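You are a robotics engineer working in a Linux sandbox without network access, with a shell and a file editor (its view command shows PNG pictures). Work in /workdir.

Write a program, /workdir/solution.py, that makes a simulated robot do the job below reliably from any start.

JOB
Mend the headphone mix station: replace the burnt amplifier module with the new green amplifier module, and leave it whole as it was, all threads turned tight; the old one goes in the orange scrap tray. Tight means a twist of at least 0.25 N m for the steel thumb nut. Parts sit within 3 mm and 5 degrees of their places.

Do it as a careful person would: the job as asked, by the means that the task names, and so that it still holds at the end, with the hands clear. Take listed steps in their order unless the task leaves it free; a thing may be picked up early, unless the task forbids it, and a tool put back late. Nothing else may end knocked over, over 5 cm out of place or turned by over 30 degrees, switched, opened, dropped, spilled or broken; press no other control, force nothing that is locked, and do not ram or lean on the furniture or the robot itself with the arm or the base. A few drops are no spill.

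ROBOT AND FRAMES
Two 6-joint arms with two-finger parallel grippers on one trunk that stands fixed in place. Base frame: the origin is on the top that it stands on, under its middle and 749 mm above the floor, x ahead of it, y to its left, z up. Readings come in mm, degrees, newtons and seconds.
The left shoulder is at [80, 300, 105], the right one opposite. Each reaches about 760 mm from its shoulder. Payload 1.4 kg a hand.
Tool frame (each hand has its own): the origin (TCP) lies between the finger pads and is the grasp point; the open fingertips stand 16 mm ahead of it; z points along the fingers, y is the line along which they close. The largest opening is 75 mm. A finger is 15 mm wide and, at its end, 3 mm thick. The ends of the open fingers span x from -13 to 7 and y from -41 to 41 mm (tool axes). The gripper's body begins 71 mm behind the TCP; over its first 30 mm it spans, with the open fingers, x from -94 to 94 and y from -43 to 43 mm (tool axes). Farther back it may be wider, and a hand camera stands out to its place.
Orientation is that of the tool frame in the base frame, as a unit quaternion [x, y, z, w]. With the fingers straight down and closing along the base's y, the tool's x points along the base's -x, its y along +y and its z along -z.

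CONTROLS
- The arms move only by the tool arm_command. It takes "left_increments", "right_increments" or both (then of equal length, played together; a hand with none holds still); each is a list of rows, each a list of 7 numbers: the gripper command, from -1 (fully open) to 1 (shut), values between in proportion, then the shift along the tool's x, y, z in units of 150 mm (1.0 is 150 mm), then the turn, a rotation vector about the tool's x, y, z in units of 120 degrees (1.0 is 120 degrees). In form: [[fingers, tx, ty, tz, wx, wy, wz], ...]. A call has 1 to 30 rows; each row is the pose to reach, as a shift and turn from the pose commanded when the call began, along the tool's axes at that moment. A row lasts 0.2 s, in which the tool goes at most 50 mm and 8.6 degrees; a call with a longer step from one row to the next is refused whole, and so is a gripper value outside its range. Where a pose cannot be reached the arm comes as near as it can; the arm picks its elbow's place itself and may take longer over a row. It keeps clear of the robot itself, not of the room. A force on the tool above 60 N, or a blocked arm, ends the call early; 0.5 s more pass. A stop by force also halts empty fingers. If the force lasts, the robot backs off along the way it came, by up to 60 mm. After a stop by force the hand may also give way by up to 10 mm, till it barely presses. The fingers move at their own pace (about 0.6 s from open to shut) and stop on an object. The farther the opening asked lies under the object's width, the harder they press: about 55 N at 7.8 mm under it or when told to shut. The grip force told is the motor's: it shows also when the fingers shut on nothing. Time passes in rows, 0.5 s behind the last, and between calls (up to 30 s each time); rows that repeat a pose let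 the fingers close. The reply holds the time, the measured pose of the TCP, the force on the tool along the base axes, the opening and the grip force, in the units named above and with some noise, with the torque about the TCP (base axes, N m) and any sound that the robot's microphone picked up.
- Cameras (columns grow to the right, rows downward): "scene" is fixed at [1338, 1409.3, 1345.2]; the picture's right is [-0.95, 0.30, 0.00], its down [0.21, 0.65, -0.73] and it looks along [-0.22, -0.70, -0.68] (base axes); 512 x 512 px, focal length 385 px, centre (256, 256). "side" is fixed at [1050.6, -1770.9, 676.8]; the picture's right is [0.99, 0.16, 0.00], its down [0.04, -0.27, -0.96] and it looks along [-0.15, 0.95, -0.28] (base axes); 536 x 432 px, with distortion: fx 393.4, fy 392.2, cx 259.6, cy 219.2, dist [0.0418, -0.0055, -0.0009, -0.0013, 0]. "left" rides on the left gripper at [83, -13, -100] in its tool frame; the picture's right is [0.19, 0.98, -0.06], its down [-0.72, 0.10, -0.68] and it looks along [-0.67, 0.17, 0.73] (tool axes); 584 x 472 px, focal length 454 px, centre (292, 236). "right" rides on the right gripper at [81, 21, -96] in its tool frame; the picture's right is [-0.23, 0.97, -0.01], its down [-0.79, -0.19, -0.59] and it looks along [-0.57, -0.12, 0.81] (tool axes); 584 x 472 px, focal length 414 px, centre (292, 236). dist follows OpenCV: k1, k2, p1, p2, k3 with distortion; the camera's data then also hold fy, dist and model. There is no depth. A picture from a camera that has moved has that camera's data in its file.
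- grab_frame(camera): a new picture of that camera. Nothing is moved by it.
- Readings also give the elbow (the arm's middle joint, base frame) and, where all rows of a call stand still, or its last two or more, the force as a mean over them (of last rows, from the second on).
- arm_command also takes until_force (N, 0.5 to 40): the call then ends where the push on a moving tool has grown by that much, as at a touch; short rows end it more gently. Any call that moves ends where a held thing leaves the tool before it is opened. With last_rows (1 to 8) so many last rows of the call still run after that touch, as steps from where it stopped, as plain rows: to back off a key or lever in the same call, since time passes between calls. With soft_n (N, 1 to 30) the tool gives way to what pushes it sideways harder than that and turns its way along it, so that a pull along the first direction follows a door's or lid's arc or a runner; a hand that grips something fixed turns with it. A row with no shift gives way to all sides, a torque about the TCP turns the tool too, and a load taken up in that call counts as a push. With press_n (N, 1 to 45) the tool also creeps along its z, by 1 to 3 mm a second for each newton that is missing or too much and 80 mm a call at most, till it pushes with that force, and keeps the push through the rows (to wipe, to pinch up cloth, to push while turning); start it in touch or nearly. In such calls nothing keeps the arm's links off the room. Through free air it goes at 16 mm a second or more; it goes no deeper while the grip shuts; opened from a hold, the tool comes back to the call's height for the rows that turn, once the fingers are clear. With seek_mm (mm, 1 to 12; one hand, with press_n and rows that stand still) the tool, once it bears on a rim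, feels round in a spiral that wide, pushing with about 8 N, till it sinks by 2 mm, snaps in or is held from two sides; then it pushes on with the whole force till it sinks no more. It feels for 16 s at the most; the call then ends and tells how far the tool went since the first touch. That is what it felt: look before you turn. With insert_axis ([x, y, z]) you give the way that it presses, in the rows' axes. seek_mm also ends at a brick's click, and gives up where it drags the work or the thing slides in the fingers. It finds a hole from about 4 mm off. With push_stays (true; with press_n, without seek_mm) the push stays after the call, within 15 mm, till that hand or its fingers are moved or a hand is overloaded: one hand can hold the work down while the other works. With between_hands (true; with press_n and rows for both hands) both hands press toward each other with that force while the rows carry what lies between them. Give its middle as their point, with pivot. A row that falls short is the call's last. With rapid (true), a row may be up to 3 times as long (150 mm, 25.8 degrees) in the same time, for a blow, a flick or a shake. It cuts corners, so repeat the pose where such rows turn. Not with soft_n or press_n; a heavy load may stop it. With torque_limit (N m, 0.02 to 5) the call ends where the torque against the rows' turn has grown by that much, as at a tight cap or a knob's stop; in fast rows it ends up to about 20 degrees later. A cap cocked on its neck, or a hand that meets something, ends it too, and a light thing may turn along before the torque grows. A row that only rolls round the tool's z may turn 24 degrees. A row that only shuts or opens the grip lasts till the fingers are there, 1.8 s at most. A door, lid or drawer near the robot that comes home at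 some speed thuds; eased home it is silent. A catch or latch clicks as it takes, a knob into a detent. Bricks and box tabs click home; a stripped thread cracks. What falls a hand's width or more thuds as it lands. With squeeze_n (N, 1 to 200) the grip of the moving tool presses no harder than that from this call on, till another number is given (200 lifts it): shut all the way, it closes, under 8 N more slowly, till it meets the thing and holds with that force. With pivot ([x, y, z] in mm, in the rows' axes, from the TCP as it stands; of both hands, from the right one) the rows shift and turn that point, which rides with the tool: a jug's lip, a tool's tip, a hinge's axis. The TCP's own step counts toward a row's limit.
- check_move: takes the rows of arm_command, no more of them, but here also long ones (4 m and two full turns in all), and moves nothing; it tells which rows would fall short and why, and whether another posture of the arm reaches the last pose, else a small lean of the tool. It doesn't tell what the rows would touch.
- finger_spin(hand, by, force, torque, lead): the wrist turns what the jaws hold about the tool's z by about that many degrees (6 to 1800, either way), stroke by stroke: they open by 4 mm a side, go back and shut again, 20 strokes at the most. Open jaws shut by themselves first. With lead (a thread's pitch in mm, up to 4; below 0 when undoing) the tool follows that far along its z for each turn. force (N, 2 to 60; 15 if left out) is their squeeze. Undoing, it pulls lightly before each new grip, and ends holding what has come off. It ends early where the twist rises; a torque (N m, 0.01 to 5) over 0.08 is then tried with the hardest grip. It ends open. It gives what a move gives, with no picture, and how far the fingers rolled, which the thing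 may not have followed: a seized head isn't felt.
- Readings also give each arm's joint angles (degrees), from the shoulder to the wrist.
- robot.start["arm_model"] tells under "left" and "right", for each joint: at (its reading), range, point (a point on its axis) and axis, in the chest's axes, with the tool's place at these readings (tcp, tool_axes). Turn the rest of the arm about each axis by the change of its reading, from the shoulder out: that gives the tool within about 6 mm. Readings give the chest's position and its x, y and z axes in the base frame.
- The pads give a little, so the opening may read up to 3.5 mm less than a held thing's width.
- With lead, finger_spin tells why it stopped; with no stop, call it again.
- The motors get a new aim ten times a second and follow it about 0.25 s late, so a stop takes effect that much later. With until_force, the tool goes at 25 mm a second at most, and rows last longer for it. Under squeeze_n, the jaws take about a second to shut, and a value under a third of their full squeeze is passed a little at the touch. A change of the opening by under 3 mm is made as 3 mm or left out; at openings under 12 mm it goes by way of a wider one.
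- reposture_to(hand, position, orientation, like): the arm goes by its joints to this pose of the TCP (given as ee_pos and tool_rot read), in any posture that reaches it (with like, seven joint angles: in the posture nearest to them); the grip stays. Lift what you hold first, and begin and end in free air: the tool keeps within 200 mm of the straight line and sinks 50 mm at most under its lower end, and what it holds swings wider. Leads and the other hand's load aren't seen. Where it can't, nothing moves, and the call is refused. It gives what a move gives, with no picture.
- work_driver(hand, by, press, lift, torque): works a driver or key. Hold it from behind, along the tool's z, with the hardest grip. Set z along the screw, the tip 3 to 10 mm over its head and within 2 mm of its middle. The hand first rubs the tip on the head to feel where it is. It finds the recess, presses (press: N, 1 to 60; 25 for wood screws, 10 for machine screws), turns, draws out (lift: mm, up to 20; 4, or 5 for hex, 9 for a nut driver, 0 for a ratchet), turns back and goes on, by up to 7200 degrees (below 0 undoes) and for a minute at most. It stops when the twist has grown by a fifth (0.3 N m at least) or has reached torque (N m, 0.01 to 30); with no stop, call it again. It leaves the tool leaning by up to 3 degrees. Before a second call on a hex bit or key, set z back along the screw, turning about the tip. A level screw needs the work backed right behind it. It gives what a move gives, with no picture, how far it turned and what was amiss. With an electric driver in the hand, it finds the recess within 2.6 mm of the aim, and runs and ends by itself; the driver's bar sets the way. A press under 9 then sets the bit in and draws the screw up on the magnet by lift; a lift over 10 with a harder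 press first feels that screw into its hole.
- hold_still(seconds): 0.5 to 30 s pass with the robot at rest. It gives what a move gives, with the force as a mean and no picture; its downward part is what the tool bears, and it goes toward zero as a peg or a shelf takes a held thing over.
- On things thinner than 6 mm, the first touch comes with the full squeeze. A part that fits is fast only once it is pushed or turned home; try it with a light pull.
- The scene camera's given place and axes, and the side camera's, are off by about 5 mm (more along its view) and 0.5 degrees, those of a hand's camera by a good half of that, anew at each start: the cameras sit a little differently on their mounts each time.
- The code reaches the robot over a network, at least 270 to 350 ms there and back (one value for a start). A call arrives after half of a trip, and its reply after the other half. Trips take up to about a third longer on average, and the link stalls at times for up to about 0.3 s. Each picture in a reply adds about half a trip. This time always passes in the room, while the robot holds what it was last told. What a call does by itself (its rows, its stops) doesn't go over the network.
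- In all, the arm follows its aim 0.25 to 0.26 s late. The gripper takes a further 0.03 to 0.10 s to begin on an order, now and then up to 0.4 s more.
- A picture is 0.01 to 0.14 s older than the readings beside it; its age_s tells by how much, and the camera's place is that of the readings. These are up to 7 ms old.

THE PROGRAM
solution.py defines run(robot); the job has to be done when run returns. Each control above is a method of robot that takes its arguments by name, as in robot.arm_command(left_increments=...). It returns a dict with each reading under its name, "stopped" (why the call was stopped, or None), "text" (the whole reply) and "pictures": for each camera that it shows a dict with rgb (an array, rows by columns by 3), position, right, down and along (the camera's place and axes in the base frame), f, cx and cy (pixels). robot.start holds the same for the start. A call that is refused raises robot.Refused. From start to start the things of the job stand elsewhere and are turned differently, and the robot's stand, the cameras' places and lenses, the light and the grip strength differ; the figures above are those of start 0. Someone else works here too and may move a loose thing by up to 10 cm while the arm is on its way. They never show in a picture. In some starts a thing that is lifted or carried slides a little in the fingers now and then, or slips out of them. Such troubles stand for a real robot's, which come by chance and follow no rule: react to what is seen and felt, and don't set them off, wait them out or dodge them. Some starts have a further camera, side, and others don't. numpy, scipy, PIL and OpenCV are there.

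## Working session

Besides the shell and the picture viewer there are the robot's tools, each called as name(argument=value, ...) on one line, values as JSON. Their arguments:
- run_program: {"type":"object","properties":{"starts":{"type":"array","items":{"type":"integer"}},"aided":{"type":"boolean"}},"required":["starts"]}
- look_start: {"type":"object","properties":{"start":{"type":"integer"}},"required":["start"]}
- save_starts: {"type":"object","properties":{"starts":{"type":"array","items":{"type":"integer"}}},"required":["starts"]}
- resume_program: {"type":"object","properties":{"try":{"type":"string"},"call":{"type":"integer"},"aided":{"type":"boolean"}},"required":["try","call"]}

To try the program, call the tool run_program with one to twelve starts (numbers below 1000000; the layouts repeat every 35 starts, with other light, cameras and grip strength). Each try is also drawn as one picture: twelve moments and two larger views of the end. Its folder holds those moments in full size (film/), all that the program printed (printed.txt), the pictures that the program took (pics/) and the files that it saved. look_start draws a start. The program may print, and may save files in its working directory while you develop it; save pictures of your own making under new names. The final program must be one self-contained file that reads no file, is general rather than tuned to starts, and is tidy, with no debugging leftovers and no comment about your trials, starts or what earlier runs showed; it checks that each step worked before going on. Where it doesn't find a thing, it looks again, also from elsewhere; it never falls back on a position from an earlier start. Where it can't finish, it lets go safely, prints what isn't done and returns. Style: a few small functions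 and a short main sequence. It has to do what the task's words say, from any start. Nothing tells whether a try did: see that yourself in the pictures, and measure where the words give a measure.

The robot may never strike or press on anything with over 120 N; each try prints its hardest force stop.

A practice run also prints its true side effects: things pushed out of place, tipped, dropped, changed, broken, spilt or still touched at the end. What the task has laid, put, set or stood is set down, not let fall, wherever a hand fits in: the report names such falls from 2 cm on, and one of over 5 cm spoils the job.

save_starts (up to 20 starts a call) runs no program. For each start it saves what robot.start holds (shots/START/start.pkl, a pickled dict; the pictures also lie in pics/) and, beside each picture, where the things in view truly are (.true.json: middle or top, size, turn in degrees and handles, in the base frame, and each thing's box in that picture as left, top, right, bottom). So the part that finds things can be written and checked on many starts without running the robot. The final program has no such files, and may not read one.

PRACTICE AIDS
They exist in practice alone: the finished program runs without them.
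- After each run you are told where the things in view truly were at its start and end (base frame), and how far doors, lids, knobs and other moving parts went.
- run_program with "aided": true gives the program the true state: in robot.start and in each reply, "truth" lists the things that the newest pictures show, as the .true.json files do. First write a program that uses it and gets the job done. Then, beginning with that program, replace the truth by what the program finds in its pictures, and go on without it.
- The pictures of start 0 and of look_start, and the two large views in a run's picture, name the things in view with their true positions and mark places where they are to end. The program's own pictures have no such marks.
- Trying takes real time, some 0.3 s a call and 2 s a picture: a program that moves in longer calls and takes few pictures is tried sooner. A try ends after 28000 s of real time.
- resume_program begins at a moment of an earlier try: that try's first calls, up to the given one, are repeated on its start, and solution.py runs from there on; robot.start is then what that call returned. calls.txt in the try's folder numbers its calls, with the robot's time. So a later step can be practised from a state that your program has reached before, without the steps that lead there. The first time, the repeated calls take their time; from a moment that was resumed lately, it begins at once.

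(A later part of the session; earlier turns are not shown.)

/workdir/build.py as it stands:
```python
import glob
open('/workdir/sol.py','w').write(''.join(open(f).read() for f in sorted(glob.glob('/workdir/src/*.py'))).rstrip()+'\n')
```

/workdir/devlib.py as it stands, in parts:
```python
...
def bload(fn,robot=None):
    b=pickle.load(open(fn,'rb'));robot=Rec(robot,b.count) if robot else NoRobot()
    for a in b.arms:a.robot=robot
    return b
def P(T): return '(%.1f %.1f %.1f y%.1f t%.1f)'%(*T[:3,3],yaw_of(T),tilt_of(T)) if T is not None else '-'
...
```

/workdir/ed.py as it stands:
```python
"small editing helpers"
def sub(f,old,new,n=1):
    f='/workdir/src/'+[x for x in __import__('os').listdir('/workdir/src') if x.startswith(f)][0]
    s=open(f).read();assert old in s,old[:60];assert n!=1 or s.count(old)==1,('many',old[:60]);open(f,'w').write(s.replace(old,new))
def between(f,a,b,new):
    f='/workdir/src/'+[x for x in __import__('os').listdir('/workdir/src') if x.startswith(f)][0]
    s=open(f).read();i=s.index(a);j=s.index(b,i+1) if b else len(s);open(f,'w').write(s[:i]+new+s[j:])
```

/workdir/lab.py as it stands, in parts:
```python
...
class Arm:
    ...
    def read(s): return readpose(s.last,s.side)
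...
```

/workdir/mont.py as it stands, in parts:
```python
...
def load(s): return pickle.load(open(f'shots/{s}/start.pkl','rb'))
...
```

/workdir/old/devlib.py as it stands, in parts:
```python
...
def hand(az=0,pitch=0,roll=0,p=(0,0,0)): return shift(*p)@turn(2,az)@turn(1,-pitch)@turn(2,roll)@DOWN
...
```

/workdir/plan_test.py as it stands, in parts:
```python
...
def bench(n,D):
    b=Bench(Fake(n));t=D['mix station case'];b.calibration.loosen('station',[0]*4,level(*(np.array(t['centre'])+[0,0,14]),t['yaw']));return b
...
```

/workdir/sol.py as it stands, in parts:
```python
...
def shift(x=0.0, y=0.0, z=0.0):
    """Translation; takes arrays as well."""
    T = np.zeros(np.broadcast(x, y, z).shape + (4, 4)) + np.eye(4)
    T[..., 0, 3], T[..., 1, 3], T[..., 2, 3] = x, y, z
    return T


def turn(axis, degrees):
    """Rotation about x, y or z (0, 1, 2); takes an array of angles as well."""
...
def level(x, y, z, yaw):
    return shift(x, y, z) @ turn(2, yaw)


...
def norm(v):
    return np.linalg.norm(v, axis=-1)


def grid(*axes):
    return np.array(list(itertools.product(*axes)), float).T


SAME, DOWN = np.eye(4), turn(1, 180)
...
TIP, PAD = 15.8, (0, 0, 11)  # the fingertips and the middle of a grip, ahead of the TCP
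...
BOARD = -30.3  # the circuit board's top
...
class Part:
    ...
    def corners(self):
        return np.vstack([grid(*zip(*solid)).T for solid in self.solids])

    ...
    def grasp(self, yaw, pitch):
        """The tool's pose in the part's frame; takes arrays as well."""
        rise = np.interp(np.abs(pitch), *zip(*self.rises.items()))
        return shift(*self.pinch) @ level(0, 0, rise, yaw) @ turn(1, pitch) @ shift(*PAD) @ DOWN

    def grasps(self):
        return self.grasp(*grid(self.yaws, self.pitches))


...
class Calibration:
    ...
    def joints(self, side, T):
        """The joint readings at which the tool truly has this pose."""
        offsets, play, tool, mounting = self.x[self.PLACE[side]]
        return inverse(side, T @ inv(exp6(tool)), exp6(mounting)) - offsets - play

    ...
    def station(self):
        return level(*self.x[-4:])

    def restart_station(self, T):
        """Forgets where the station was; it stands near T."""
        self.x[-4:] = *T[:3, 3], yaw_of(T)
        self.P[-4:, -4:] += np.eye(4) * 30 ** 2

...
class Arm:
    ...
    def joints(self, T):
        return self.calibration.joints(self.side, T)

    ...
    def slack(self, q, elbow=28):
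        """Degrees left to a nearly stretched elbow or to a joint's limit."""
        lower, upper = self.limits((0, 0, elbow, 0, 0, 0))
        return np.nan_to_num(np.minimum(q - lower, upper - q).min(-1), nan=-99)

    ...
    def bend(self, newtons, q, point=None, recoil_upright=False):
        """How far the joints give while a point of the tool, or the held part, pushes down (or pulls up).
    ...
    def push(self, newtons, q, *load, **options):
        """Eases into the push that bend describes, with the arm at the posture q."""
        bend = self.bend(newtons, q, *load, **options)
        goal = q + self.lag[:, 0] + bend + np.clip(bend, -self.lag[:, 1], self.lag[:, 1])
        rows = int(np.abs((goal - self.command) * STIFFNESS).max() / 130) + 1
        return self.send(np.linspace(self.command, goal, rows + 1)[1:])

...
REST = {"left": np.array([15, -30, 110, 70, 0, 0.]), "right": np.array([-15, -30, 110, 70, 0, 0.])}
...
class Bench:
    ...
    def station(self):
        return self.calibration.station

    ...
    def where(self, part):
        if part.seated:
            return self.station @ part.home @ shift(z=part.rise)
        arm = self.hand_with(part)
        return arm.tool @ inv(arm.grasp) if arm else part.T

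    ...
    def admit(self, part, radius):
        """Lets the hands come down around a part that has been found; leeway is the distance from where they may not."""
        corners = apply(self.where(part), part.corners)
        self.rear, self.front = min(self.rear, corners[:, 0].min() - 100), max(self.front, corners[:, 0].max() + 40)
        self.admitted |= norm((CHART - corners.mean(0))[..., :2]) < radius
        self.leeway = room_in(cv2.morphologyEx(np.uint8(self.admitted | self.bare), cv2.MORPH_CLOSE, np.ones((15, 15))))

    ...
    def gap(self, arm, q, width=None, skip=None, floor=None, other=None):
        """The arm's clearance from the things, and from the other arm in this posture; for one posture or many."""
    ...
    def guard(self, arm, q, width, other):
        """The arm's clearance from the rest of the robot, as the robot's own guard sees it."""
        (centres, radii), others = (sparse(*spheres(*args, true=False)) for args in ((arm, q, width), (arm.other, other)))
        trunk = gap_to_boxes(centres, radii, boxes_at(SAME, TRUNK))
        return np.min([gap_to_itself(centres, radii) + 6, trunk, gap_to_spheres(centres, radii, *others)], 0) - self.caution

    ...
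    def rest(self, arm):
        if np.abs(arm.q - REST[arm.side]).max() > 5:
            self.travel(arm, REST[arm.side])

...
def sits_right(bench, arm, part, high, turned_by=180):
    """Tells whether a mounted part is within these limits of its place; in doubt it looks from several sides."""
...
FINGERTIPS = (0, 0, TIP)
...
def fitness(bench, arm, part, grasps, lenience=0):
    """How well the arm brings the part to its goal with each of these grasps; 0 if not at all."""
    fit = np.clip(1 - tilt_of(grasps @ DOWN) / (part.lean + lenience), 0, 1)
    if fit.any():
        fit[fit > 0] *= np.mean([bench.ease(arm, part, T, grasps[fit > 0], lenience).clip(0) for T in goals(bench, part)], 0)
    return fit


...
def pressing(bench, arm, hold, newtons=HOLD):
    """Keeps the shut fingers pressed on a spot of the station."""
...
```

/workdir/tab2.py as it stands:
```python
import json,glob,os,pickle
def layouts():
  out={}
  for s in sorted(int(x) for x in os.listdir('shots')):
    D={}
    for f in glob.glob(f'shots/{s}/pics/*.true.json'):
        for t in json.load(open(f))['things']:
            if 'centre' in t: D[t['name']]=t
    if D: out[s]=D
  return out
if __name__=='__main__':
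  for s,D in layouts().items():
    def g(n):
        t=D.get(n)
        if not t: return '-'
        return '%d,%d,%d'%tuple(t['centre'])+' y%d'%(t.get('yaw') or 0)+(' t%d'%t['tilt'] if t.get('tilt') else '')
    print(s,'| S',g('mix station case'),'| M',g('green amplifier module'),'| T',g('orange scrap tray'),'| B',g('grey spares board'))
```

```bash
cd /workdir && grep -n "def sits_right" -A25 src/g_seeing.py; grep -n "def sight" -A32 src/g_seeing.py; grep -n "def find_station" -A32 src/g_seeing.py; ls runs/060_start350 | grep ck; cat src/d_calibration.py
```

```text
205:def sits_right(bench, arm, part, high, turned_by=180):
206-    """Tells whether a mounted part is within these limits of its place; in doubt it looks from several sides."""
207-    sightings = []
208-    for _, view in itertools.chain([(arm, arm.look())], look_around(bench, apply(bench.where(part), part.corners), 3, 190, [arm])):
209-        if (station := sight(bench, arm, view)) and (error := seat_error(view, part, station.T @ part.home)):
210-            sightings.append(error)
211-            errors, weights = zip(*sightings)
212-            rise, spin = np.average(errors, 0, weights)
213-            if rise < high and abs(spin) < turned_by:
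214-                return True
215-    if not sightings:
216-        bench.lose(part)
217-        raise Trouble(f"the {part.name} is not in its place")
218-    return False
219-
220-
221-def find_station(bench):
222-    """Looks from several sides until the station is seen."""
223-    points = WITHIN_REACH + (0, 0, bench.table + PLATE_TOP)
224-    wanted = np.exp(-norm(points - bench.station[:3, 3]) / 50)
225-    if not any(sight(bench, arm, view, anywhere=True) for arm, view in look_around(bench, points, 8, 300, wanted=wanted)):
226-        raise Trouble("the station is nowhere to be seen")
227-    bench.admit(bench.case, 190)
228-
229-
230-def chart_table(bench, arm, views):
168:def sight(bench, arm, view, anywhere=False):
169-    """Finds the station in a picture, which refines its pose and the arm's calibration; gives the match or None."""
170-    top = bench.plate if bench.plate.seated else bench.case
171-    for effort in range(2 + anywhere):
172-        T = sweep(view, top, bench.station) if effort > 1 else bench.station
173-        errors = level(0, 0, *grid((-15, 0, 15), (-5, 0, 5))) if effort else [SAME]
174-        T = best_slide(view, top, view.camera @ errors @ inv(view.camera) @ T, 120 if effort else 21)
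175-        match = view.fit(top.edges, T, [10, 10, 10, 5, 5, 5], (12, 8, 6, 4, 3, 3))
176-        if match.share > .4 + .15 * effort and match.count > 60 * effort if effort else match.worth > 1.1:
177-            bench.calibration.update(arm.side, arm.q, match)
178-            return match
179-
180-
181-def check_hand(arm, view, fresh=False):
182-    """Sees how the held part sits in the fingers, and assumes no more slip than the picture calls for."""
183-    if not arm.holds:
184-        raise Trouble(f"the {arm.part.name} is not in the fingers")
185-    expected, (depths, angles) = arm.tool @ inv(arm.grasp), grid((-6, 0, 6, 12), range(-16, 17, 8))
186-    slid = best_slide(view, arm.part, arm.tool @ shift(z=depths) @ turn(1, angles) @ inv(arm.grasp), 30)
187-    options = [(expected, [.01] * 6), (expected, [1.5, 1, .8, 1.5, 1.5, 3]), (slid, [9, 3, 9, 6, 12, 18])][fresh:]
188-    matches = [view.fit(arm.part.edges, T, sigma, (6, 4, 3, 3), expected, arm.grasp) for T, sigma in options]
189-    match = next(match for match in matches if match.share >= max(other.share for other in matches) - .07)
190-    if match.worth > 1:
191-        arm.grasp = inv(match.T) @ arm.tool
192-    view.cover(apply(arm.tool @ inv(arm.grasp), arm.part.corners))
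193-    return match
194-
195-
196-def seat_error(view, part, seat):
197-    """How high over its seat a part is seen and how far turned, and the weights of these two; None if it is not seen."""
198-    match = best_of(view.fit(part.edges, T, [.4, .4, 9, .3, .3, 20], (5, 4, 3, 3), seat)
199-                    for T in seat @ level(0, 0, *grid(np.arange(0, part.entry, 2), (-10, 0, 10))))
200-    if match.worth > 1 or as_expected(view, match, seat):
221:def find_station(bench):
222-    """Looks from several sides until the station is seen."""
223-    points = WITHIN_REACH + (0, 0, bench.table + PLATE_TOP)
224-    wanted = np.exp(-norm(points - bench.station[:3, 3]) / 50)
225-    if not any(sight(bench, arm, view, anywhere=True) for arm, view in look_around(bench, points, 8, 300, wanted=wanted)):
226-        raise Trouble("the station is nowhere to be seen")
227-    bench.admit(bench.case, 190)
228-
229-
230-def chart_table(bench, arm, views):
231-    """Notes where the pictures of one camera show the bare, green table."""
232-    colours, seen = map(np.array, zip(*[view.chart(bench.table) for view in views]))
233-    hues = colours[..., 1:]
234-    near = seen & (norm(CHART - bench.station[:3, 3]) < 320)
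235-    arm.table_hue = np.median(hues[near & (hues[..., 0] < np.median(hues[near][:, 0]))], 0)
236-    bare = np.uint8(seen & (CHART[..., 0] < bench.front) & (norm((hues - arm.table_hue) * (1, .6)) < .13))
237-    bench.bare |= np.any([cv2.morphologyEx(mask, cv2.MORPH_OPEN, np.ones((5, 5))) for mask in bare], 0)
238-    bench.top = cv2.morphologyEx(np.uint8(bench.bare), cv2.MORPH_CLOSE, np.ones((91, 91)), borderValue=0) + bench.bare > 0
239-
240-
241-def survey(bench):
242-    """Finds the station, calibrates both arms on it, and finds the tray, the new module and the bare table."""
243-    shots, match = {arm: [(arm.q, arm.look())] for arm in bench.arms}, Match(None)
244-    for count, (arm, view) in enumerate(look_around(bench, WITHIN_REACH, 24, 480)):
245-        shots[arm].append((arm.q, view))
246-        if match.worth < 4:
247-            match = best_of([match, detect(bench, view, bench.plate, STATION_HEIGHTS)])
248-        if count > 9 and match.worth > 1 and all(hand.find_camera([view for _, view in shots[hand]]) for hand in bench.arms):
249-            break
250-    else:
251-        raise Trouble("the cameras do not find the station or the fingers")
252-    bench.calibration.restart_station(match.T)
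253-    for distance, wanted in ((330, 1), (200, 3)):
ck00.pkl
ck01.pkl
ck02.pkl
ck03.pkl
ck04.pkl
ck05.pkl
ck06.pkl
ck07.pkl
ck08.pkl
ck09.pkl
ck10.pkl
ck11.pkl
ck12.pkl
ck13.pkl
ck14.pkl
ck15.pkl
ck16.pkl
ck17.pkl
ck18.pkl
ckend.pkl
# ------------------------------------------------------------------ calibration


class Calibration:
    """Kalman filter over each arm's joint offsets, play, tool error and mounting error, and the station's pose."""

    ARM_SIGMA = np.array([[1.5, 1.2, 1.5, 2.5, 2, 2.5], [.13, .08, .08, .16, .16, .08],
                          [.8, .6, .8, .25, .25, .6], [3, 3, 3, .5, .7, .01]])
    PLACE = dict(zip(SHOULDER, np.arange(48).reshape(2, 4, 6)))

    def __init__(self):
        self.x = np.zeros(52)
        self.P = np.diag(np.append([self.ARM_SIGMA] * 2, [30.] * 4) ** 2)

    def offsets(self, side):
        return self.x[self.PLACE[side][0]]

    def mounting(self, side):
        return exp6(self.x[self.PLACE[side][3]])

    def tool(self, side, q, x=None):
        """The tool's true pose at these joint readings."""
        offsets, play, tool, mounting = (self.x if x is None else x)[self.PLACE[side]]
        return forward(side, q + offsets + play, exp6(mounting)) @ exp6(tool)

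    def joints(self, side, T):
        """The joint readings at which the tool truly has this pose."""
        offsets, play, tool, mounting = self.x[self.PLACE[side]]
        return inverse(side, T @ inv(exp6(tool)), exp6(mounting)) - offsets - play

    @property
    def station(self):
        return level(*self.x[-4:])

    def restart_station(self, T):
        """Forgets where the station was; it stands near T."""
        self.x[-4:] = *T[:3, 3], yaw_of(T)
        self.P[-4:, -4:] += np.eye(4) * 30 ** 2

    def moved(self, side, travel):
        """Joints that turn lose what was known of their play, and the offsets drift with the posture."""
        offsets, play = self.PLACE[side][:2]
        keep = np.ones_like(self.x)
        keep[play] = .5 * np.exp(-np.abs(travel) / 20) + .5 * np.exp(-np.abs(travel) / 1)
        self.x, self.P = self.x * keep, self.P * np.outer(keep, keep)
        self.P[play, play] += (1 - keep[play] ** 2) * self.ARM_SIGMA[1] ** 2
        self.P[offsets, offsets] += 5e-5 * np.abs(travel)

    def update(self, side, q, match):
        """Takes in a sighting of the station."""
        in_tool = inv(self.tool(side, q)) @ match.T
        self.moved(side, np.full(6, .3))

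        def miss(x):
            return log6(inv(self.tool(side, q, x) @ in_tool) @ level(*x[-4:]))
        noise = match.covariance + np.diag(np.square([.1, .1, .15, .08, .08, .06]))
        self.P[-4:, -4:] += np.diag(np.square([.15, .15, 0, .04]))
        x, H = self.x, np.zeros((6, len(self.x)))
        for first in (True, False):
            error = miss(x)
            for k in np.append(self.PLACE[side], range(-4, 0)):
                H[:, k] = (miss(x + .01 * np.eye(len(x))[k]) - error) / .01
            if first and error @ np.linalg.solve(H @ self.P @ H.T + noise, error) > 25:
                self.P[-4:, -4:] += np.diag(np.square([norm(error[:2]), norm(error[:2]), 0, error[5]]))
            gain = self.P @ H.T @ np.linalg.inv(H @ self.P @ H.T + noise)
            x = self.x - gain @ (error + H @ (self.x - x))
        self.x, self.P = x, self.P - gain @ H @ self.P
        self.P = (self.P + self.P.T) / 2
```

```bash
cd /workdir && cat > x.py <<'EOF'
from devlib import *
import glob,json
print(open(glob.glob('shots/14/*true.json')[0]).read()[:100] if glob.glob('shots/14/*true.json') else glob.glob('shots/14/*'), glob.glob('shots/14/pics/*'))
b=bload('runs/060_start350/ck18.pkl')
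b.calibration.restart_station(level(412,-28,35.7,51)); b.admit(b.case,190)
for part in b.knobs:
    part.seated=True
for part in b.knobs:
    upright = part.grasp(np.array(part.yaws), 0)
    print(part.name, P(b.where(part)), [ (a.side, fitness(b,a,part,upright,3).max().round(1), fitness(b,a,part,part.grasps(),3).max().round(1)) for a in b.arms])
    on_top = part.home @ shift(z=part.rise + part.corners[:, 2].max() + TIP - upright[0, 2, 3])
    for a in b.arms:
        H=b.station@on_top@upright
        print('   ',a.side,[a.slack(a.joints(shift(z=z)@H)).max().round(1) for z in (0,15,32)])
EOF
python x.py; ls shots | sort -n | tr '\n' ' '
```

```text
[] []
red knob (384.0 -113.4 36.7 y51.0 t0.0) [('left', np.float64(0.0), np.float64(9.3)), ('right', np.float64(26.0), np.float64(26.0))]
    left [np.float64(-29.1), np.float64(-45.2), np.float64(-99.0)]
    right [np.float64(18.0), np.float64(14.7), np.float64(11.6)]
yellow knob (410.4 -80.8 36.7 y51.0 t0.0) [('left', np.float64(0.0), np.float64(9.3)), ('right', np.float64(24.1), np.float64(24.1))]
    left [np.float64(-8.3), np.float64(-22.0), np.float64(-40.2)]
    right [np.float64(14.0), np.float64(11.6), np.float64(7.7)]
green knob (436.9 -48.1 36.7 y51.0 t0.0) [('left', np.float64(0.0), np.float64(9.7)), ('right', np.float64(18.7), np.float64(18.7))]
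    left [np.float64(-5.6), np.float64(-19.2), np.float64(-35.2)]
    right [np.float64(8.7), np.float64(5.1), np.float64(2.1)]
blue knob (463.3 -15.5 36.7 y51.0 t0.0) [('left', np.float64(0.0), np.float64(12.7)), ('right', np.float64(0.0), np.float64(13.6))]
    left [np.float64(-9.1), np.float64(-14.2), np.float64(-30.1)]
    right [np.float64(0.3), np.float64(-3.7), np.float64(-10.7)]
white knob (489.7 17.1 36.7 y51.0 t0.0) [('left', np.float64(0.0), np.float64(9.3)), ('right', np.float64(0.0), np.float64(8.7))]
    left [np.float64(-9.3), np.float64(-20.9), np.float64(-37.1)]
    right [np.float64(-46.5), np.float64(-99.0), np.float64(-99.0)]
0 1 2 3 4 5 6 7 8 9 10 11 12 13 15 16 17 18 19 20 21 22 23 24 25 26 27 28 29 30 31 32 33 34 35 36 49 72 74 75 77 82 88 93 95 97 107 117 123 128 141 152 176 187 211 246 281 307 308 310 311 312 314 334 
```

View /workdir/runs/064_start364/film.png

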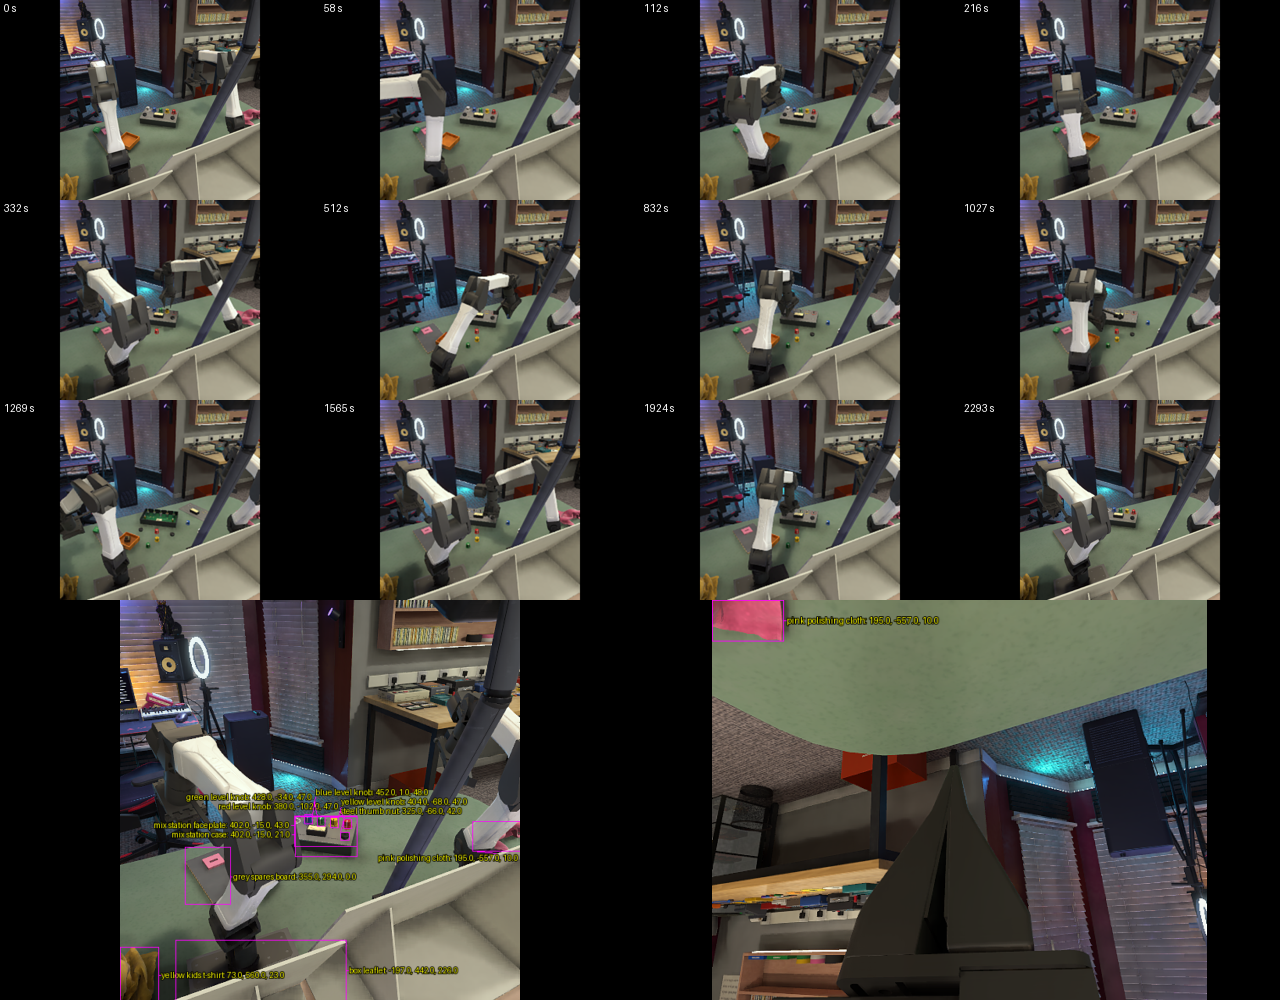

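```bash
cd /workdir && cat tracer.py | head -70; for d in runs/05[1-8]_* runs/060_*; do [ -f $d/log.txt ] && echo $d $(grep -c "push.* 46" $d/log.txt) $(grep -c snap $d/log.txt); done
```

```text
"wraps the program's functions with logging and checkpoints (development only)"
from devlib import *
B=[None];depth=[0]
def fmt(x):
    if isinstance(x,Part):return x.name
    if isinstance(x,Arm):return x.side
    if isinstance(x,dict):return ''
    if isinstance(x,Match):return 'M%.2f/%d %s'%(x.share,x.count,P(x.T))
    if isinstance(x,np.ndarray):return P(x) if x.shape==(4,4) else str(x) if x.size<7 else ''
    if isinstance(x,(tuple,list)):return ' '.join(map(fmt,x[:6]))
    if isinstance(x,(float,np.floating)):return '%.2f'%x
    return '' if isinstance(x,(Bench,View)) or x is None else str(x)[:30]
def wrapf(owner,name,enter=False,after=None):
    f=getattr(owner,name,None)
    if f is None:return
    def g(*a,**k):
        r=B[0].arms[0].robot;t0=time.process_time()
        if enter:log(' '*depth[0]+f'{r.count} t{r.t:.0f} > {name}',fmt(a))
        depth[0]+=1
        try:out=f(*a,**k)
        except Trouble as e:log(' '*depth[0]+f'{r.count} x {name}: {e}');raise
        finally:depth[0]-=1
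        dt=time.process_time()-t0
        if not enter or out is not None or after:log(' '*depth[0]+f'{r.count} {name}',fmt(a),'=',fmt(out),after(*a) if after else '',f'cpu{dt:.0f}' if dt>2 else '')
        return out
    setattr(owner,name,g)
def held(arm):
    b=B[0]
    return f'F{arm.force} w{arm.width} '+(f'seat{log6(inv(b.station@arm.part.home)@arm.tool@inv(arm.grasp))}' if arm.part else P(inv(b.station)@arm.tool@DOWN))
def install(b):
    B[0]=b;look=Arm.look
    def lk(a):
        v=look(a);pic=dict(f=v.f,cx=v.picture['cx'],cy=v.picture['cy'],rgb=cv2.imencode('.jpg',v.rgb,[cv2.IMWRITE_JPEG_QUALITY,95,cv2.IMWRITE_JPEG_SAMPLING_FACTOR,cv2.IMWRITE_JPEG_SAMPLING_FACTOR_444])[1])
        pickle.dump(dict(pic=pic,cam=v.camera,tool=a.tool,q=a.q,side=a.side,width=a.width,S=b.station,grasp=a.grasp,held=a.part and a.part.name,parts={p.name:(p.seated,b.where(p)) for p in b.parts}),open(f'view_{a.robot.count:04d}.pkl','wb'));return v
    Arm.look=lk;up=Calibration.update
    def upd(c,side,q,m):
        d=log6(inv(c.station)@m.T);S=c.station;up(c,side,q,m);log(' '*depth[0]+f'{b.arms[0].robot.count} sight {side} {m.share:.2f}/{m.count} {d} moved {log6(inv(S)@c.station)[[0,1,5]]}')
    Calibration.update=upd
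    for n in('survey','search','find','find_station','pick_up','set_down','pull_off','unscrew','lift_plate','push_home','screw_on','lay_plate','recover','park','loosen','tighten','start_thread','take','enter','fetch','scrap','let_go'):wrapf(sol,n,True)
    wrapf(Bench,'back_away',True);wrapf(Arm,'anchor',after=lambda a:f'{a.adrift} {a.command-a.q}')
    for n in('track','detect_near','confirm','plan_hold','learn_from_miss','plan_pick','plan_spot','plan_turning','seat_error','sits_right','plan_lift'):wrapf(sol,n)
    wrapf(sol,'locate',after=lambda b,v,p:P(p.T));wrapf(Arm,'push',after=lambda a,*_:held(a))
    wrapf(sol,'check_hand',after=lambda a,*_:f'{log6(a.grasp@DOWN)} w{a.width}');wrapf(sol,'touch_down',after=lambda b,a,*_:held(a));wrapf(Arm,'trim',after=lambda a,T,*_:f'{log6(inv(T)@a.tool@inv(a.grasp))}');wrapf(sol,'post_watcher',True);wrapf(sol,'stroke',after=lambda b,a,*_:held(a)+f' j6 {a.command[5]-a.q[5]:.2f}')
    send=Arm.send;JL=open('joints.txt','w')
    def sd(a,postures,*r,**k):
        q0,c0=a.q,a.command;goal=sys._getframe(1).f_locals.get('points');name=sys._getframe(2).f_code.co_name+'/'+sys._getframe(1).f_code.co_name
        try:return send(a,postures,*r,**k)
        finally:print(a.robot.count,a.side,name,len(postures),*np.r_[q0,c0,a.q if goal is None else goal[-1],a.command,a.q,a.lag.T.ravel(),a.force].round(3),file=JL,flush=True)
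    Arm.send=sd
runs/051_start106 2 6
runs/051_start57 1 6
runs/051_start64 0 6
runs/051_start68 3 6
runs/051_start70 0 6
runs/052_start37 0 6
runs/052_start38 0 6
runs/052_start39 2 6
runs/052_start40 4 6
runs/052_start41 1 6
runs/052_start42 4 6
runs/053_start45 0 6
runs/053_start46 7 6
runs/053_start47 4 0
runs/053_start50 2 6
runs/053_start51 7 6
runs/053_start78 1 6
runs/055_start47 0 6
runs/056_start52 8 6
runs/056_start53 2 6
runs/056_start54 0 0
runs/056_start55 4 6
runs/056_start56 4 6
runs/056_start58 2 6
runs/056_start59 0 6
runs/060_start334 0 6
runs/060_start340 0 6
runs/060_start350 0 6
runs/060_start351 8 7
runs/060_start352 4 6
runs/060_start353 0 6
runs/060_start354 0 7
runs/060_start355 0 7
```

```bash
cd /workdir; grep -h -B3 -A3 -E "push (left|right) 46 " runs/05[1-8]_*/log.txt runs/060_*/log.txt | cut -c1-220 | head -60; echo; for n in 22 34 46; do echo $n $(cat runs/05[1-8]_*/log.txt runs/060_*/log.txt | grep -cE "push (left|right) $n "); done; grep -lE "push (left|right) 46 " runs/*/log.txt; diff solution.py old/solution_run064.py && echo same
```

```text
 635 t1093 > let_go  left
 645 sight right 0.92/294 [ 0.27  0.61 -0.43 -0.09  0.06  0.12] moved [0.05 0.04 0.  ]
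   ! 648 ['heard: snap']
 648 push right 46 [ 32.66  17.11 101.97  57.97  -0.68 -16.21] 0 0 15.80 =  F[ 0.4 -1.3 40.9] w0.0 (1.7 25.9 0.2 y-0.1 t0.5) 
 649 push right 0 [ 32.66  17.11 101.97  57.97  -0.68 -16.21] 0 0 15.80 =  F[-2.8 -2.3 -2.2] w0.0 (3.2 23.8 9.4 y-0.1 t0.7) 
  652 sight right 0.91/291 [-1.3  -0.03  0.6  -0.    0.2  -0.1 ] moved [-0.08  0.03 -0.01]
  652 seat_error  new module (319.2 -150.0 7.1 y48.0 t0.2) = 0.76 -0.07 4.29 6.04  
--
 951 t1695 > let_go  right
 959 sight right 0.80/213 [ 0.84  0.24 -0.29  0.08  0.07  0.16] moved [0.28 0.04 0.05]
   ! 963 ['heard: snap']
 963 push right 46 [ 43.39   7.02 108.27  63.86   0.81 -87.51] 0 0 15.80 =  F[ 0.9  0.  42.2] w0.0 (-82.5 -27.9 29.8 y-0.3 t1.9) 
 964 push right 0 [ 43.39   7.02 108.27  63.86   0.81 -87.51] 0 0 15.80 =  F[1.4 3.2 1.1] w0.0 (-85.4 -32.2 38.5 y-0.3 t0.1) 
  967 sight right 0.86/221 [-1.03  0.53  0.44 -0.05  0.04 -0.18] moved [-0.23  0.17 -0.05]
  967 seat_error  red knob (307.6 -133.5 39.6 y128.0 t0.1) = 0.93 -0.98 2.67 0.30  
--
 984 t1813 > let_go  right
 992 sight right 0.86/367 [-0.11 -0.17 -0.25 -0.27  0.02 -0.03] moved [-0.02  0.13  0.01]
   ! 995 ['heard: snap']
 995 push right 46 [ 24.17 -17.07 128.87  66.22  -0.47  50.21] 0 0 15.80 =  F[-3.4  0.6 42.4] w0.0 (3.5 -34.1 32.7 y75.3 t1.3) 
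 996 push right 0 [ 24.17 -17.07 128.87  66.22  -0.47  50.21] 0 0 15.80 =  F[-0.9 -1.3 -1.4] w0.0 (0.1 -32.6 38.2 y75.3 t0.2) 
  999 sight right 0.87/374 [-0.32 -0.42  0.38 -0.05 -0.02  0.13] moved [-0.05 -0.04  0.01]
  999 seat_error  green knob (193.7 -201.6 43.7 y-99.0 t0.0) = -1.04 0.10 2.78 0.29  
--
 1037 t1881 > let_go  right
 1044 sight right 0.84/367 [ 1.12  0.42  0.19 -0.14 -0.07 -0.18] moved [ 0.21  0.13 -0.02]
   ! 1047 ['heard: snap']
 1047 push right 46 [ 15.3  -20.1  130.92  67.42  -0.4   26.5 ] 0 0 15.80 =  F[ 0.3  1.9 40.7] w0.0 (44.5 -33.3 33.1 y89.8 t1.0) 
 1048 push right 0 [ 15.3  -20.1  130.92  67.42  -0.4   26.5 ] 0 0 15.80 =  F[-1.1 -1.8 -1.6] w0.0 (41.5 -31.8 38.0 y90.0 t0.2) 
  1051 sight right 0.83/363 [-0.16 -0.77  0.22 -0.17 -0.02  0.09] moved [-0.03 -0.03  0.01]
  1051 seat_error  blue knob (186.9 -243.0 43.7 y-99.0 t0.2) = -1.15 -0.66 2.93 0.32  
--
 1031 t1801 > let_go  right
 1039 sight right 0.82/246 [-1.11 -0.49 -0.64 -0.18  0.03 -0.18] moved [-0.23  0.02 -0.04]
   ! 1043 ['heard: snap']
 1043 push right 46 [ 50.24  -4.76 118.68  60.34   0.75  -2.61] 0 0 15.80 =  F[ 1.6  3.3 41.1] w0.0 (-45.4 -28.6 31.7 y0.1 t1.2) 
 1044 push right 0 [ 50.24  -4.76 118.68  60.34   0.75  -2.61] 0 0 15.80 =  F[-0.3  2.  -0.7] w0.0 (-43.1 -32.1 39.1 y-0.0 t0.1) 
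  1047 sight right 0.80/238 [-1.12 -0.72  0.19 -0.08 -0.02 -0.19] moved [-0.17 -0.05 -0.04]
  1047 seat_error  yellow knob (199.4 -150.0 41.0 y50.9 t0.1) = -1.30 -0.65 2.38 0.24  
--
 1151 t1960 > let_go  right
 1159 sight right 0.81/158 [ 0.9   1.36 -0.2   0.04 -0.1   0.25] moved [0.06 0.09 0.07]
   ! 1163 ['heard: snap']
 1163 push right 46 [ 54.54  20.93  88.79  64.17   0.38 -28.4 ] 0 0 15.80 =  F[ 1.2  2.6 42. ] w0.0 (81.8 -26.6 26.9 y30.1 t1.5) 
 1164 push right 0 [ 54.54  20.93  88.79  64.17   0.38 -28.4 ] 0 0 15.80 =  F[1.8 2.  1.4] w0.0 (84.2 -31.8 38.5 y29.8 t0.3) 
  1167 sight right 0.79/155 [-0.38 -0.47  0.53 -0.12  0.12 -0.06] moved [ 0.08 -0.01 -0.01]
  1167 seat_error  white knob (278.9 -52.6 41.2 y50.9 t0.2) = -2.04 0.58 2.18 0.24  

22 234
34 36
46 6
runs/049_start44/log.txt
runs/051_start57/log.txt
runs/052_start41/log.txt
runs/052_start42/log.txt
runs/053_start50/log.txt
same
```

```bash
cd /workdir && cat > x.py <<'EOF'
from ed import *
between('h_','def rate_holds','    (span, yaw','''def fingertips_on(x, y, z, swing, lean, roll):
    """Poses in which the shut fingers stand on these points."""
    poses = level(x, y, z, swing) @ turn(1, -lean) @ level(0, 0, TIP, roll) @ DOWN
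    poses[:, 2, 3] += 6.5 * np.abs(poses[:, 2, 0])
    return poses


def merit_of(wants):
    """1 where all wants are amply met.  Each want is a measure, the least of it that will do, and how much of it is ample."""
    lack = sum(np.clip((ample - value) / (ample - least), 0, None) ** 2 for value, least, ample in wants)
    return np.nan_to_num(1 - lack, nan=-1e9)


def plan_press(bench, part, newtons):
    """The arm whose fingertips press on the top of a mounted part, and their pose on the station."""
    options, (swing, lean) = [], grid(range(0, 360, 10), range(-32, 33, 4))
    holds = part.home @ fingertips_on(0, 0, part.corners[:, 2].max(), swing, lean, 90)
    for arm in bench.arms:
        touch, over = (arm.joints(shift(z=rise) @ bench.station @ holds) for rise in (0, 32))
        postures = np.array([touch, over, touch + (bend := arm.bend(newtons, touch, FINGERTIPS))])
        merit = merit_of([(arm.slack(postures).min(0), 1, 8), (-np.abs(bend).max(1), -40, -10), (-np.abs(lean), -40, 0),
                          (bench.gap(arm, touch, 0, part), 0, 3),
                          (bench.guard(arm, postures, 0, REST[arm.other.side]).min(0), 10, 32)])
        merit += bench.random.normal(0, bench.caution / 50, len(holds))
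        options.append((merit.max(), arm, holds[merit.argmax()]))
    return max(options, key=lambda option: option[0])[1:]


def rate_holds(bench, arm, part, plans):
    """Merits, grasps and holding poses for plans: the grasp's stroke, yaw and pitch, then place and angles of the other hand."""
''')
between('h_','    holds = level(x, y, TIP + BOARD','    working = [arm','''    holds = fingertips_on(x, y, BOARD * (not bench.plate.seated), swing, lean, roll)
''')
between('h_','    merit = 1 - sum(np.clip((ample - value) / (ample - least), 0, None) ** 2 for value, least, ample in wants)\n    return np.nan_to_num(merit','\n\ndef plan_hold','''    return merit_of(wants), grasps, holds
''')
between('i_','    upright = part.grasp(np.array(part.yaws), 0)','    if not sits_right(bench, arm, part, 2 +','''    for newtons in (46, 54):
        if not part.clicked:
            arm, hold = plan_press(bench, part, newtons)
            bench.rest(arm.other)
            with pressing(bench, arm, hold, newtons) as reply:
                part.clicked = "snap" in reply["text"]
    arm = min(bench.arms, key=lambda arm: norm((arm.tool - bench.where(part))[:3, 3]))
''')
EOF
python x.py && python build.py && diff old/solution_run064.py sol.py; grep -n "\.rise\b" sol.py
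```

```text
1557,1558c1557,1583
< def rate_holds(bench, arm, part, plans):
<     """Merits, grasps and holding poses for plans: the grasp's stroke, yaw and pitch, then place and angles of the other hand.
---
> def fingertips_on(x, y, z, swing, lean, roll):
>     """Poses in which the shut fingers stand on these points."""
>     poses = level(x, y, z, swing) @ turn(1, -lean) @ level(0, 0, TIP, roll) @ DOWN
>     poses[:, 2, 3] += 6.5 * np.abs(poses[:, 2, 0])
>     return poses
> 
> 
> def merit_of(wants):
>     """1 where all wants are amply met.  Each want is a measure, the least of it that will do, and how much of it is ample."""
>     lack = sum(np.clip((ample - value) / (ample - least), 0, None) ** 2 for value, least, ample in wants)
>     return np.nan_to_num(1 - lack, nan=-1e9)
> 
> 
> def plan_press(bench, part, newtons):
>     """The arm whose fingertips press on the top of a mounted part, and their pose on the station."""
>     options, (swing, lean) = [], grid(range(0, 360, 10), range(-32, 33, 4))
>     holds = part.home @ fingertips_on(0, 0, part.corners[:, 2].max(), swing, lean, 90)
>     for arm in bench.arms:
>         touch, over = (arm.joints(shift(z=rise) @ bench.station @ holds) for rise in (0, 32))
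>         postures = np.array([touch, over, touch + (bend := arm.bend(newtons, touch, FINGERTIPS))])
>         merit = merit_of([(arm.slack(postures).min(0), 1, 8), (-np.abs(bend).max(1), -40, -10), (-np.abs(lean), -40, 0),
>                           (bench.gap(arm, touch, 0, part), 0, 3),
>                           (bench.guard(arm, postures, 0, REST[arm.other.side]).min(0), 10, 32)])
>         merit += bench.random.normal(0, bench.caution / 50, len(holds))
>         options.append((merit.max(), arm, holds[merit.argmax()]))
>     return max(options, key=lambda option: option[0])[1:]
> 
1560,1561c1585,1586
<     Each want is a measure, the least of it that will do, and how much of it is ample.
<     """
---
> def rate_holds(bench, arm, part, plans):
>     """Merits, grasps and holding poses for plans: the grasp's stroke, yaw and pitch, then place and angles of the other hand."""
1571,1572c1596
<     holds = level(x, y, TIP + BOARD * (not bench.plate.seated), swing) @ shift(z=-TIP) @ turn(1, -lean) @ level(0, 0, TIP, roll) @ DOWN
<     holds[:, 2, 3] += 6.5 * np.abs(holds[:, 2, 0])
---
>     holds = fingertips_on(x, y, BOARD * (not bench.plate.seated), swing, lean, roll)
1587,1588c1611
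<     merit = 1 - sum(np.clip((ample - value) / (ample - least), 0, None) ** 2 for value, least, ample in wants)
<     return np.nan_to_num(merit, nan=-1e9), grasps, holds
---
>     return merit_of(wants), grasps, holds
1949,1955c1972,1978
<     upright = part.grasp(np.array(part.yaws), 0)
<     arm = min(bench.arms, key=lambda arm: (not fitness(bench, arm, part, upright, 3).any(), arm.miss(bench.where(part) @ upright[0])))
<     if not part.clicked:
<         bench.rest(arm.other)
<         on_top = part.home @ shift(z=part.rise + part.corners[:, 2].max() + TIP - upright[0, 2, 3])
<         with pressing(bench, arm, on_top @ upright[fitness(bench, arm, part, upright, 3).argmax()], 46):
<             part.rise = 0
---
>     for newtons in (46, 54):
>         if not part.clicked:
>             arm, hold = plan_press(bench, part, newtons)
>             bench.rest(arm.other)
>             with pressing(bench, arm, hold, newtons) as reply:
>                 part.clicked = "snap" in reply["text"]
>     arm = min(bench.arms, key=lambda arm: norm((arm.tool - bench.where(part))[:3, 3]))
458:        self.rise, self.clicked = 0, False  # how high over its seat it is mounted, and whether it was heard to snap in
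1055:            return self.station @ part.home @ shift(z=part.rise)
1349:        part.seated, part.rise = True, max((part.T - bench.station @ part.home)[2, 3] - 1, 0)
1675:    arm.rise(part.hover)
1727:        arm.rise(part.hover, free=False)
1758:    arm.rise(32)
1801:    nut.rise = np.clip(nut.rise + rises[-1], 0, nut.entry)
1838:    if nut.rise < .1:
1843:        if nut.rise > 2 and comes_off(arm):
1846:            arm.rise(nut.hover - 8)
1957:            part.seated, part.rise = True, 0
2003:        nut.seated, nut.rise = True, nut.entry
2024:    nut.rise = 0
2034:        while nut.rise > .2:
2036:            end = max(low, high - 360 * (nut.rise - .08))
2060:                arm.rise(25)
```

```bash
cd /workdir && ls shots/49 shots/49/pics; python - <<'EOF'
import json,glob
f=glob.glob('/workdir/shots/49/**/*scene*true.json',recursive=True)[0]
d=json.load(open(f))
print(type(d)); print(json.dumps(d)[:1500])
EOF
cat plan_test.py | head -40
```

```text
shots/49:
pics
start.pkl

shots/49/pics:
000_left.json
000_left.png
000_left.true.json
000_right.json
000_right.png
000_right.true.json
000_scene.json
000_scene.png
000_scene.true.json
000_side.json
000_side.png
000_side.true.json
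<class 'dict'>
{"time_s": 0.0, "things": [{"name": "mix station case", "centre": [403.0, -17.0, 21.0], "size": [220.0, 130.0, 58.0], "yaw": 55.0, "tilt": 0, "foot_top_z": [-8.0, 50.0], "box": [323, 140, 357, 176]}, {"name": "mix station faceplate", "centre": [403.0, -17.0, 43.0], "size": [220.0, 130.0, 23.0], "yaw": 55.0, "tilt": 0, "foot_top_z": [32.0, 55.0], "box": [324, 138, 357, 171]}, {"name": "green amplifier module", "centre": [423.0, 359.0, 13.0], "size": [30.0, 30.0, 24.0], "yaw": -134.0, "tilt": 21, "foot_top_z": [-4.0, 29.0], "box": [391, 203, 400, 212]}, {"name": "red level knob", "centre": [380.0, -104.0, 47.0], "size": [23.0, 23.0, 22.0], "yaw": 55.0, "tilt": 0, "foot_top_z": [36.0, 58.0]}, {"name": "yellow level knob", "centre": [404.0, -70.0, 47.0], "size": [23.0, 23.0, 22.0], "yaw": 55.0, "tilt": 0, "foot_top_z": [36.0, 58.0]}, {"name": "green level knob", "centre": [429.0, -36.0, 47.0], "size": [23.0, 23.0, 22.0], "yaw": 55.0, "tilt": 0, "foot_top_z": [36.0, 58.0], "box": [331, 148, 337, 155]}, {"name": "white level knob", "centre": [477.0, 33.0, 47.0], "size": [23.0, 23.0, 22.0], "yaw": 55.0, "tilt": 0, "foot_top_z": [36.0, 58.0], "box": [333, 161, 339, 168]}, {"name": "orange scrap tray", "top": [270.0, 219.0, 5.0], "size": [80.0, 80.0], "yaw": -142.0}, {"name": "orange scrap tray", "centre": [270.0, 219.0, 12.0], "size": [90.0, 90.0, 22.0], "yaw": -142.0, "tilt": 0, "foot_top_z": [1.0, 23.0], "box": [384, 164, 406, 185]}, {"name": "grey spares board", "centre": [355.0, 
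from devlib import *
import tab2,time
class Fake:
    def __init__(s,n): s.start=pickle.load(open(f'/workdir/shots/{n}/start.pkl','rb'))
def bench(n,D):
    b=Bench(Fake(n));t=D['mix station case'];b.calibration.loosen('station',[0]*4,level(*(np.array(t['centre'])+[0,0,14]),t['yaw']));return b
if __name__=='__main__':
  print(forward('left',REST['left']))
  for n,D in tab2.layouts().items():
    if n not in(0,5,13,49,16,20,23,29,26):continue
    b=bench(n,D);out=[];t0=time.time()
    for name,at in SHAFTS.items():
        res=[]
        for arm in b.arms:
            yaw,pitch=grid(range(0,360,15),(0,-12,12,-25,25))
            G=b.station@shift(*at)@turn(2,yaw)@shift(z=9)@turn(1,pitch)@shift(z=11)@DOWN
            m=b.ease(arm,G,32,skip=[name]);m=np.where(m>0,m-np.abs(pitch)/2,-99);k=np.argsort(-m)[:14];k=k[m[k]>-50]
            if len(k):
                r=b.plan_hold(arm,G[k],m[k],at,HOLD_POINTS,32)
                if r[1] is not None:res.append((round(r[0]),arm.side[0],round(tilt_of(r[1]@DOWN)),*[np.round(x).astype(int).tolist() for x in b.why]))
        out.append(max(res));b.knobs.discard(name)
    print(n,round(time.time()-t0),*out,sep='\n   ')
```

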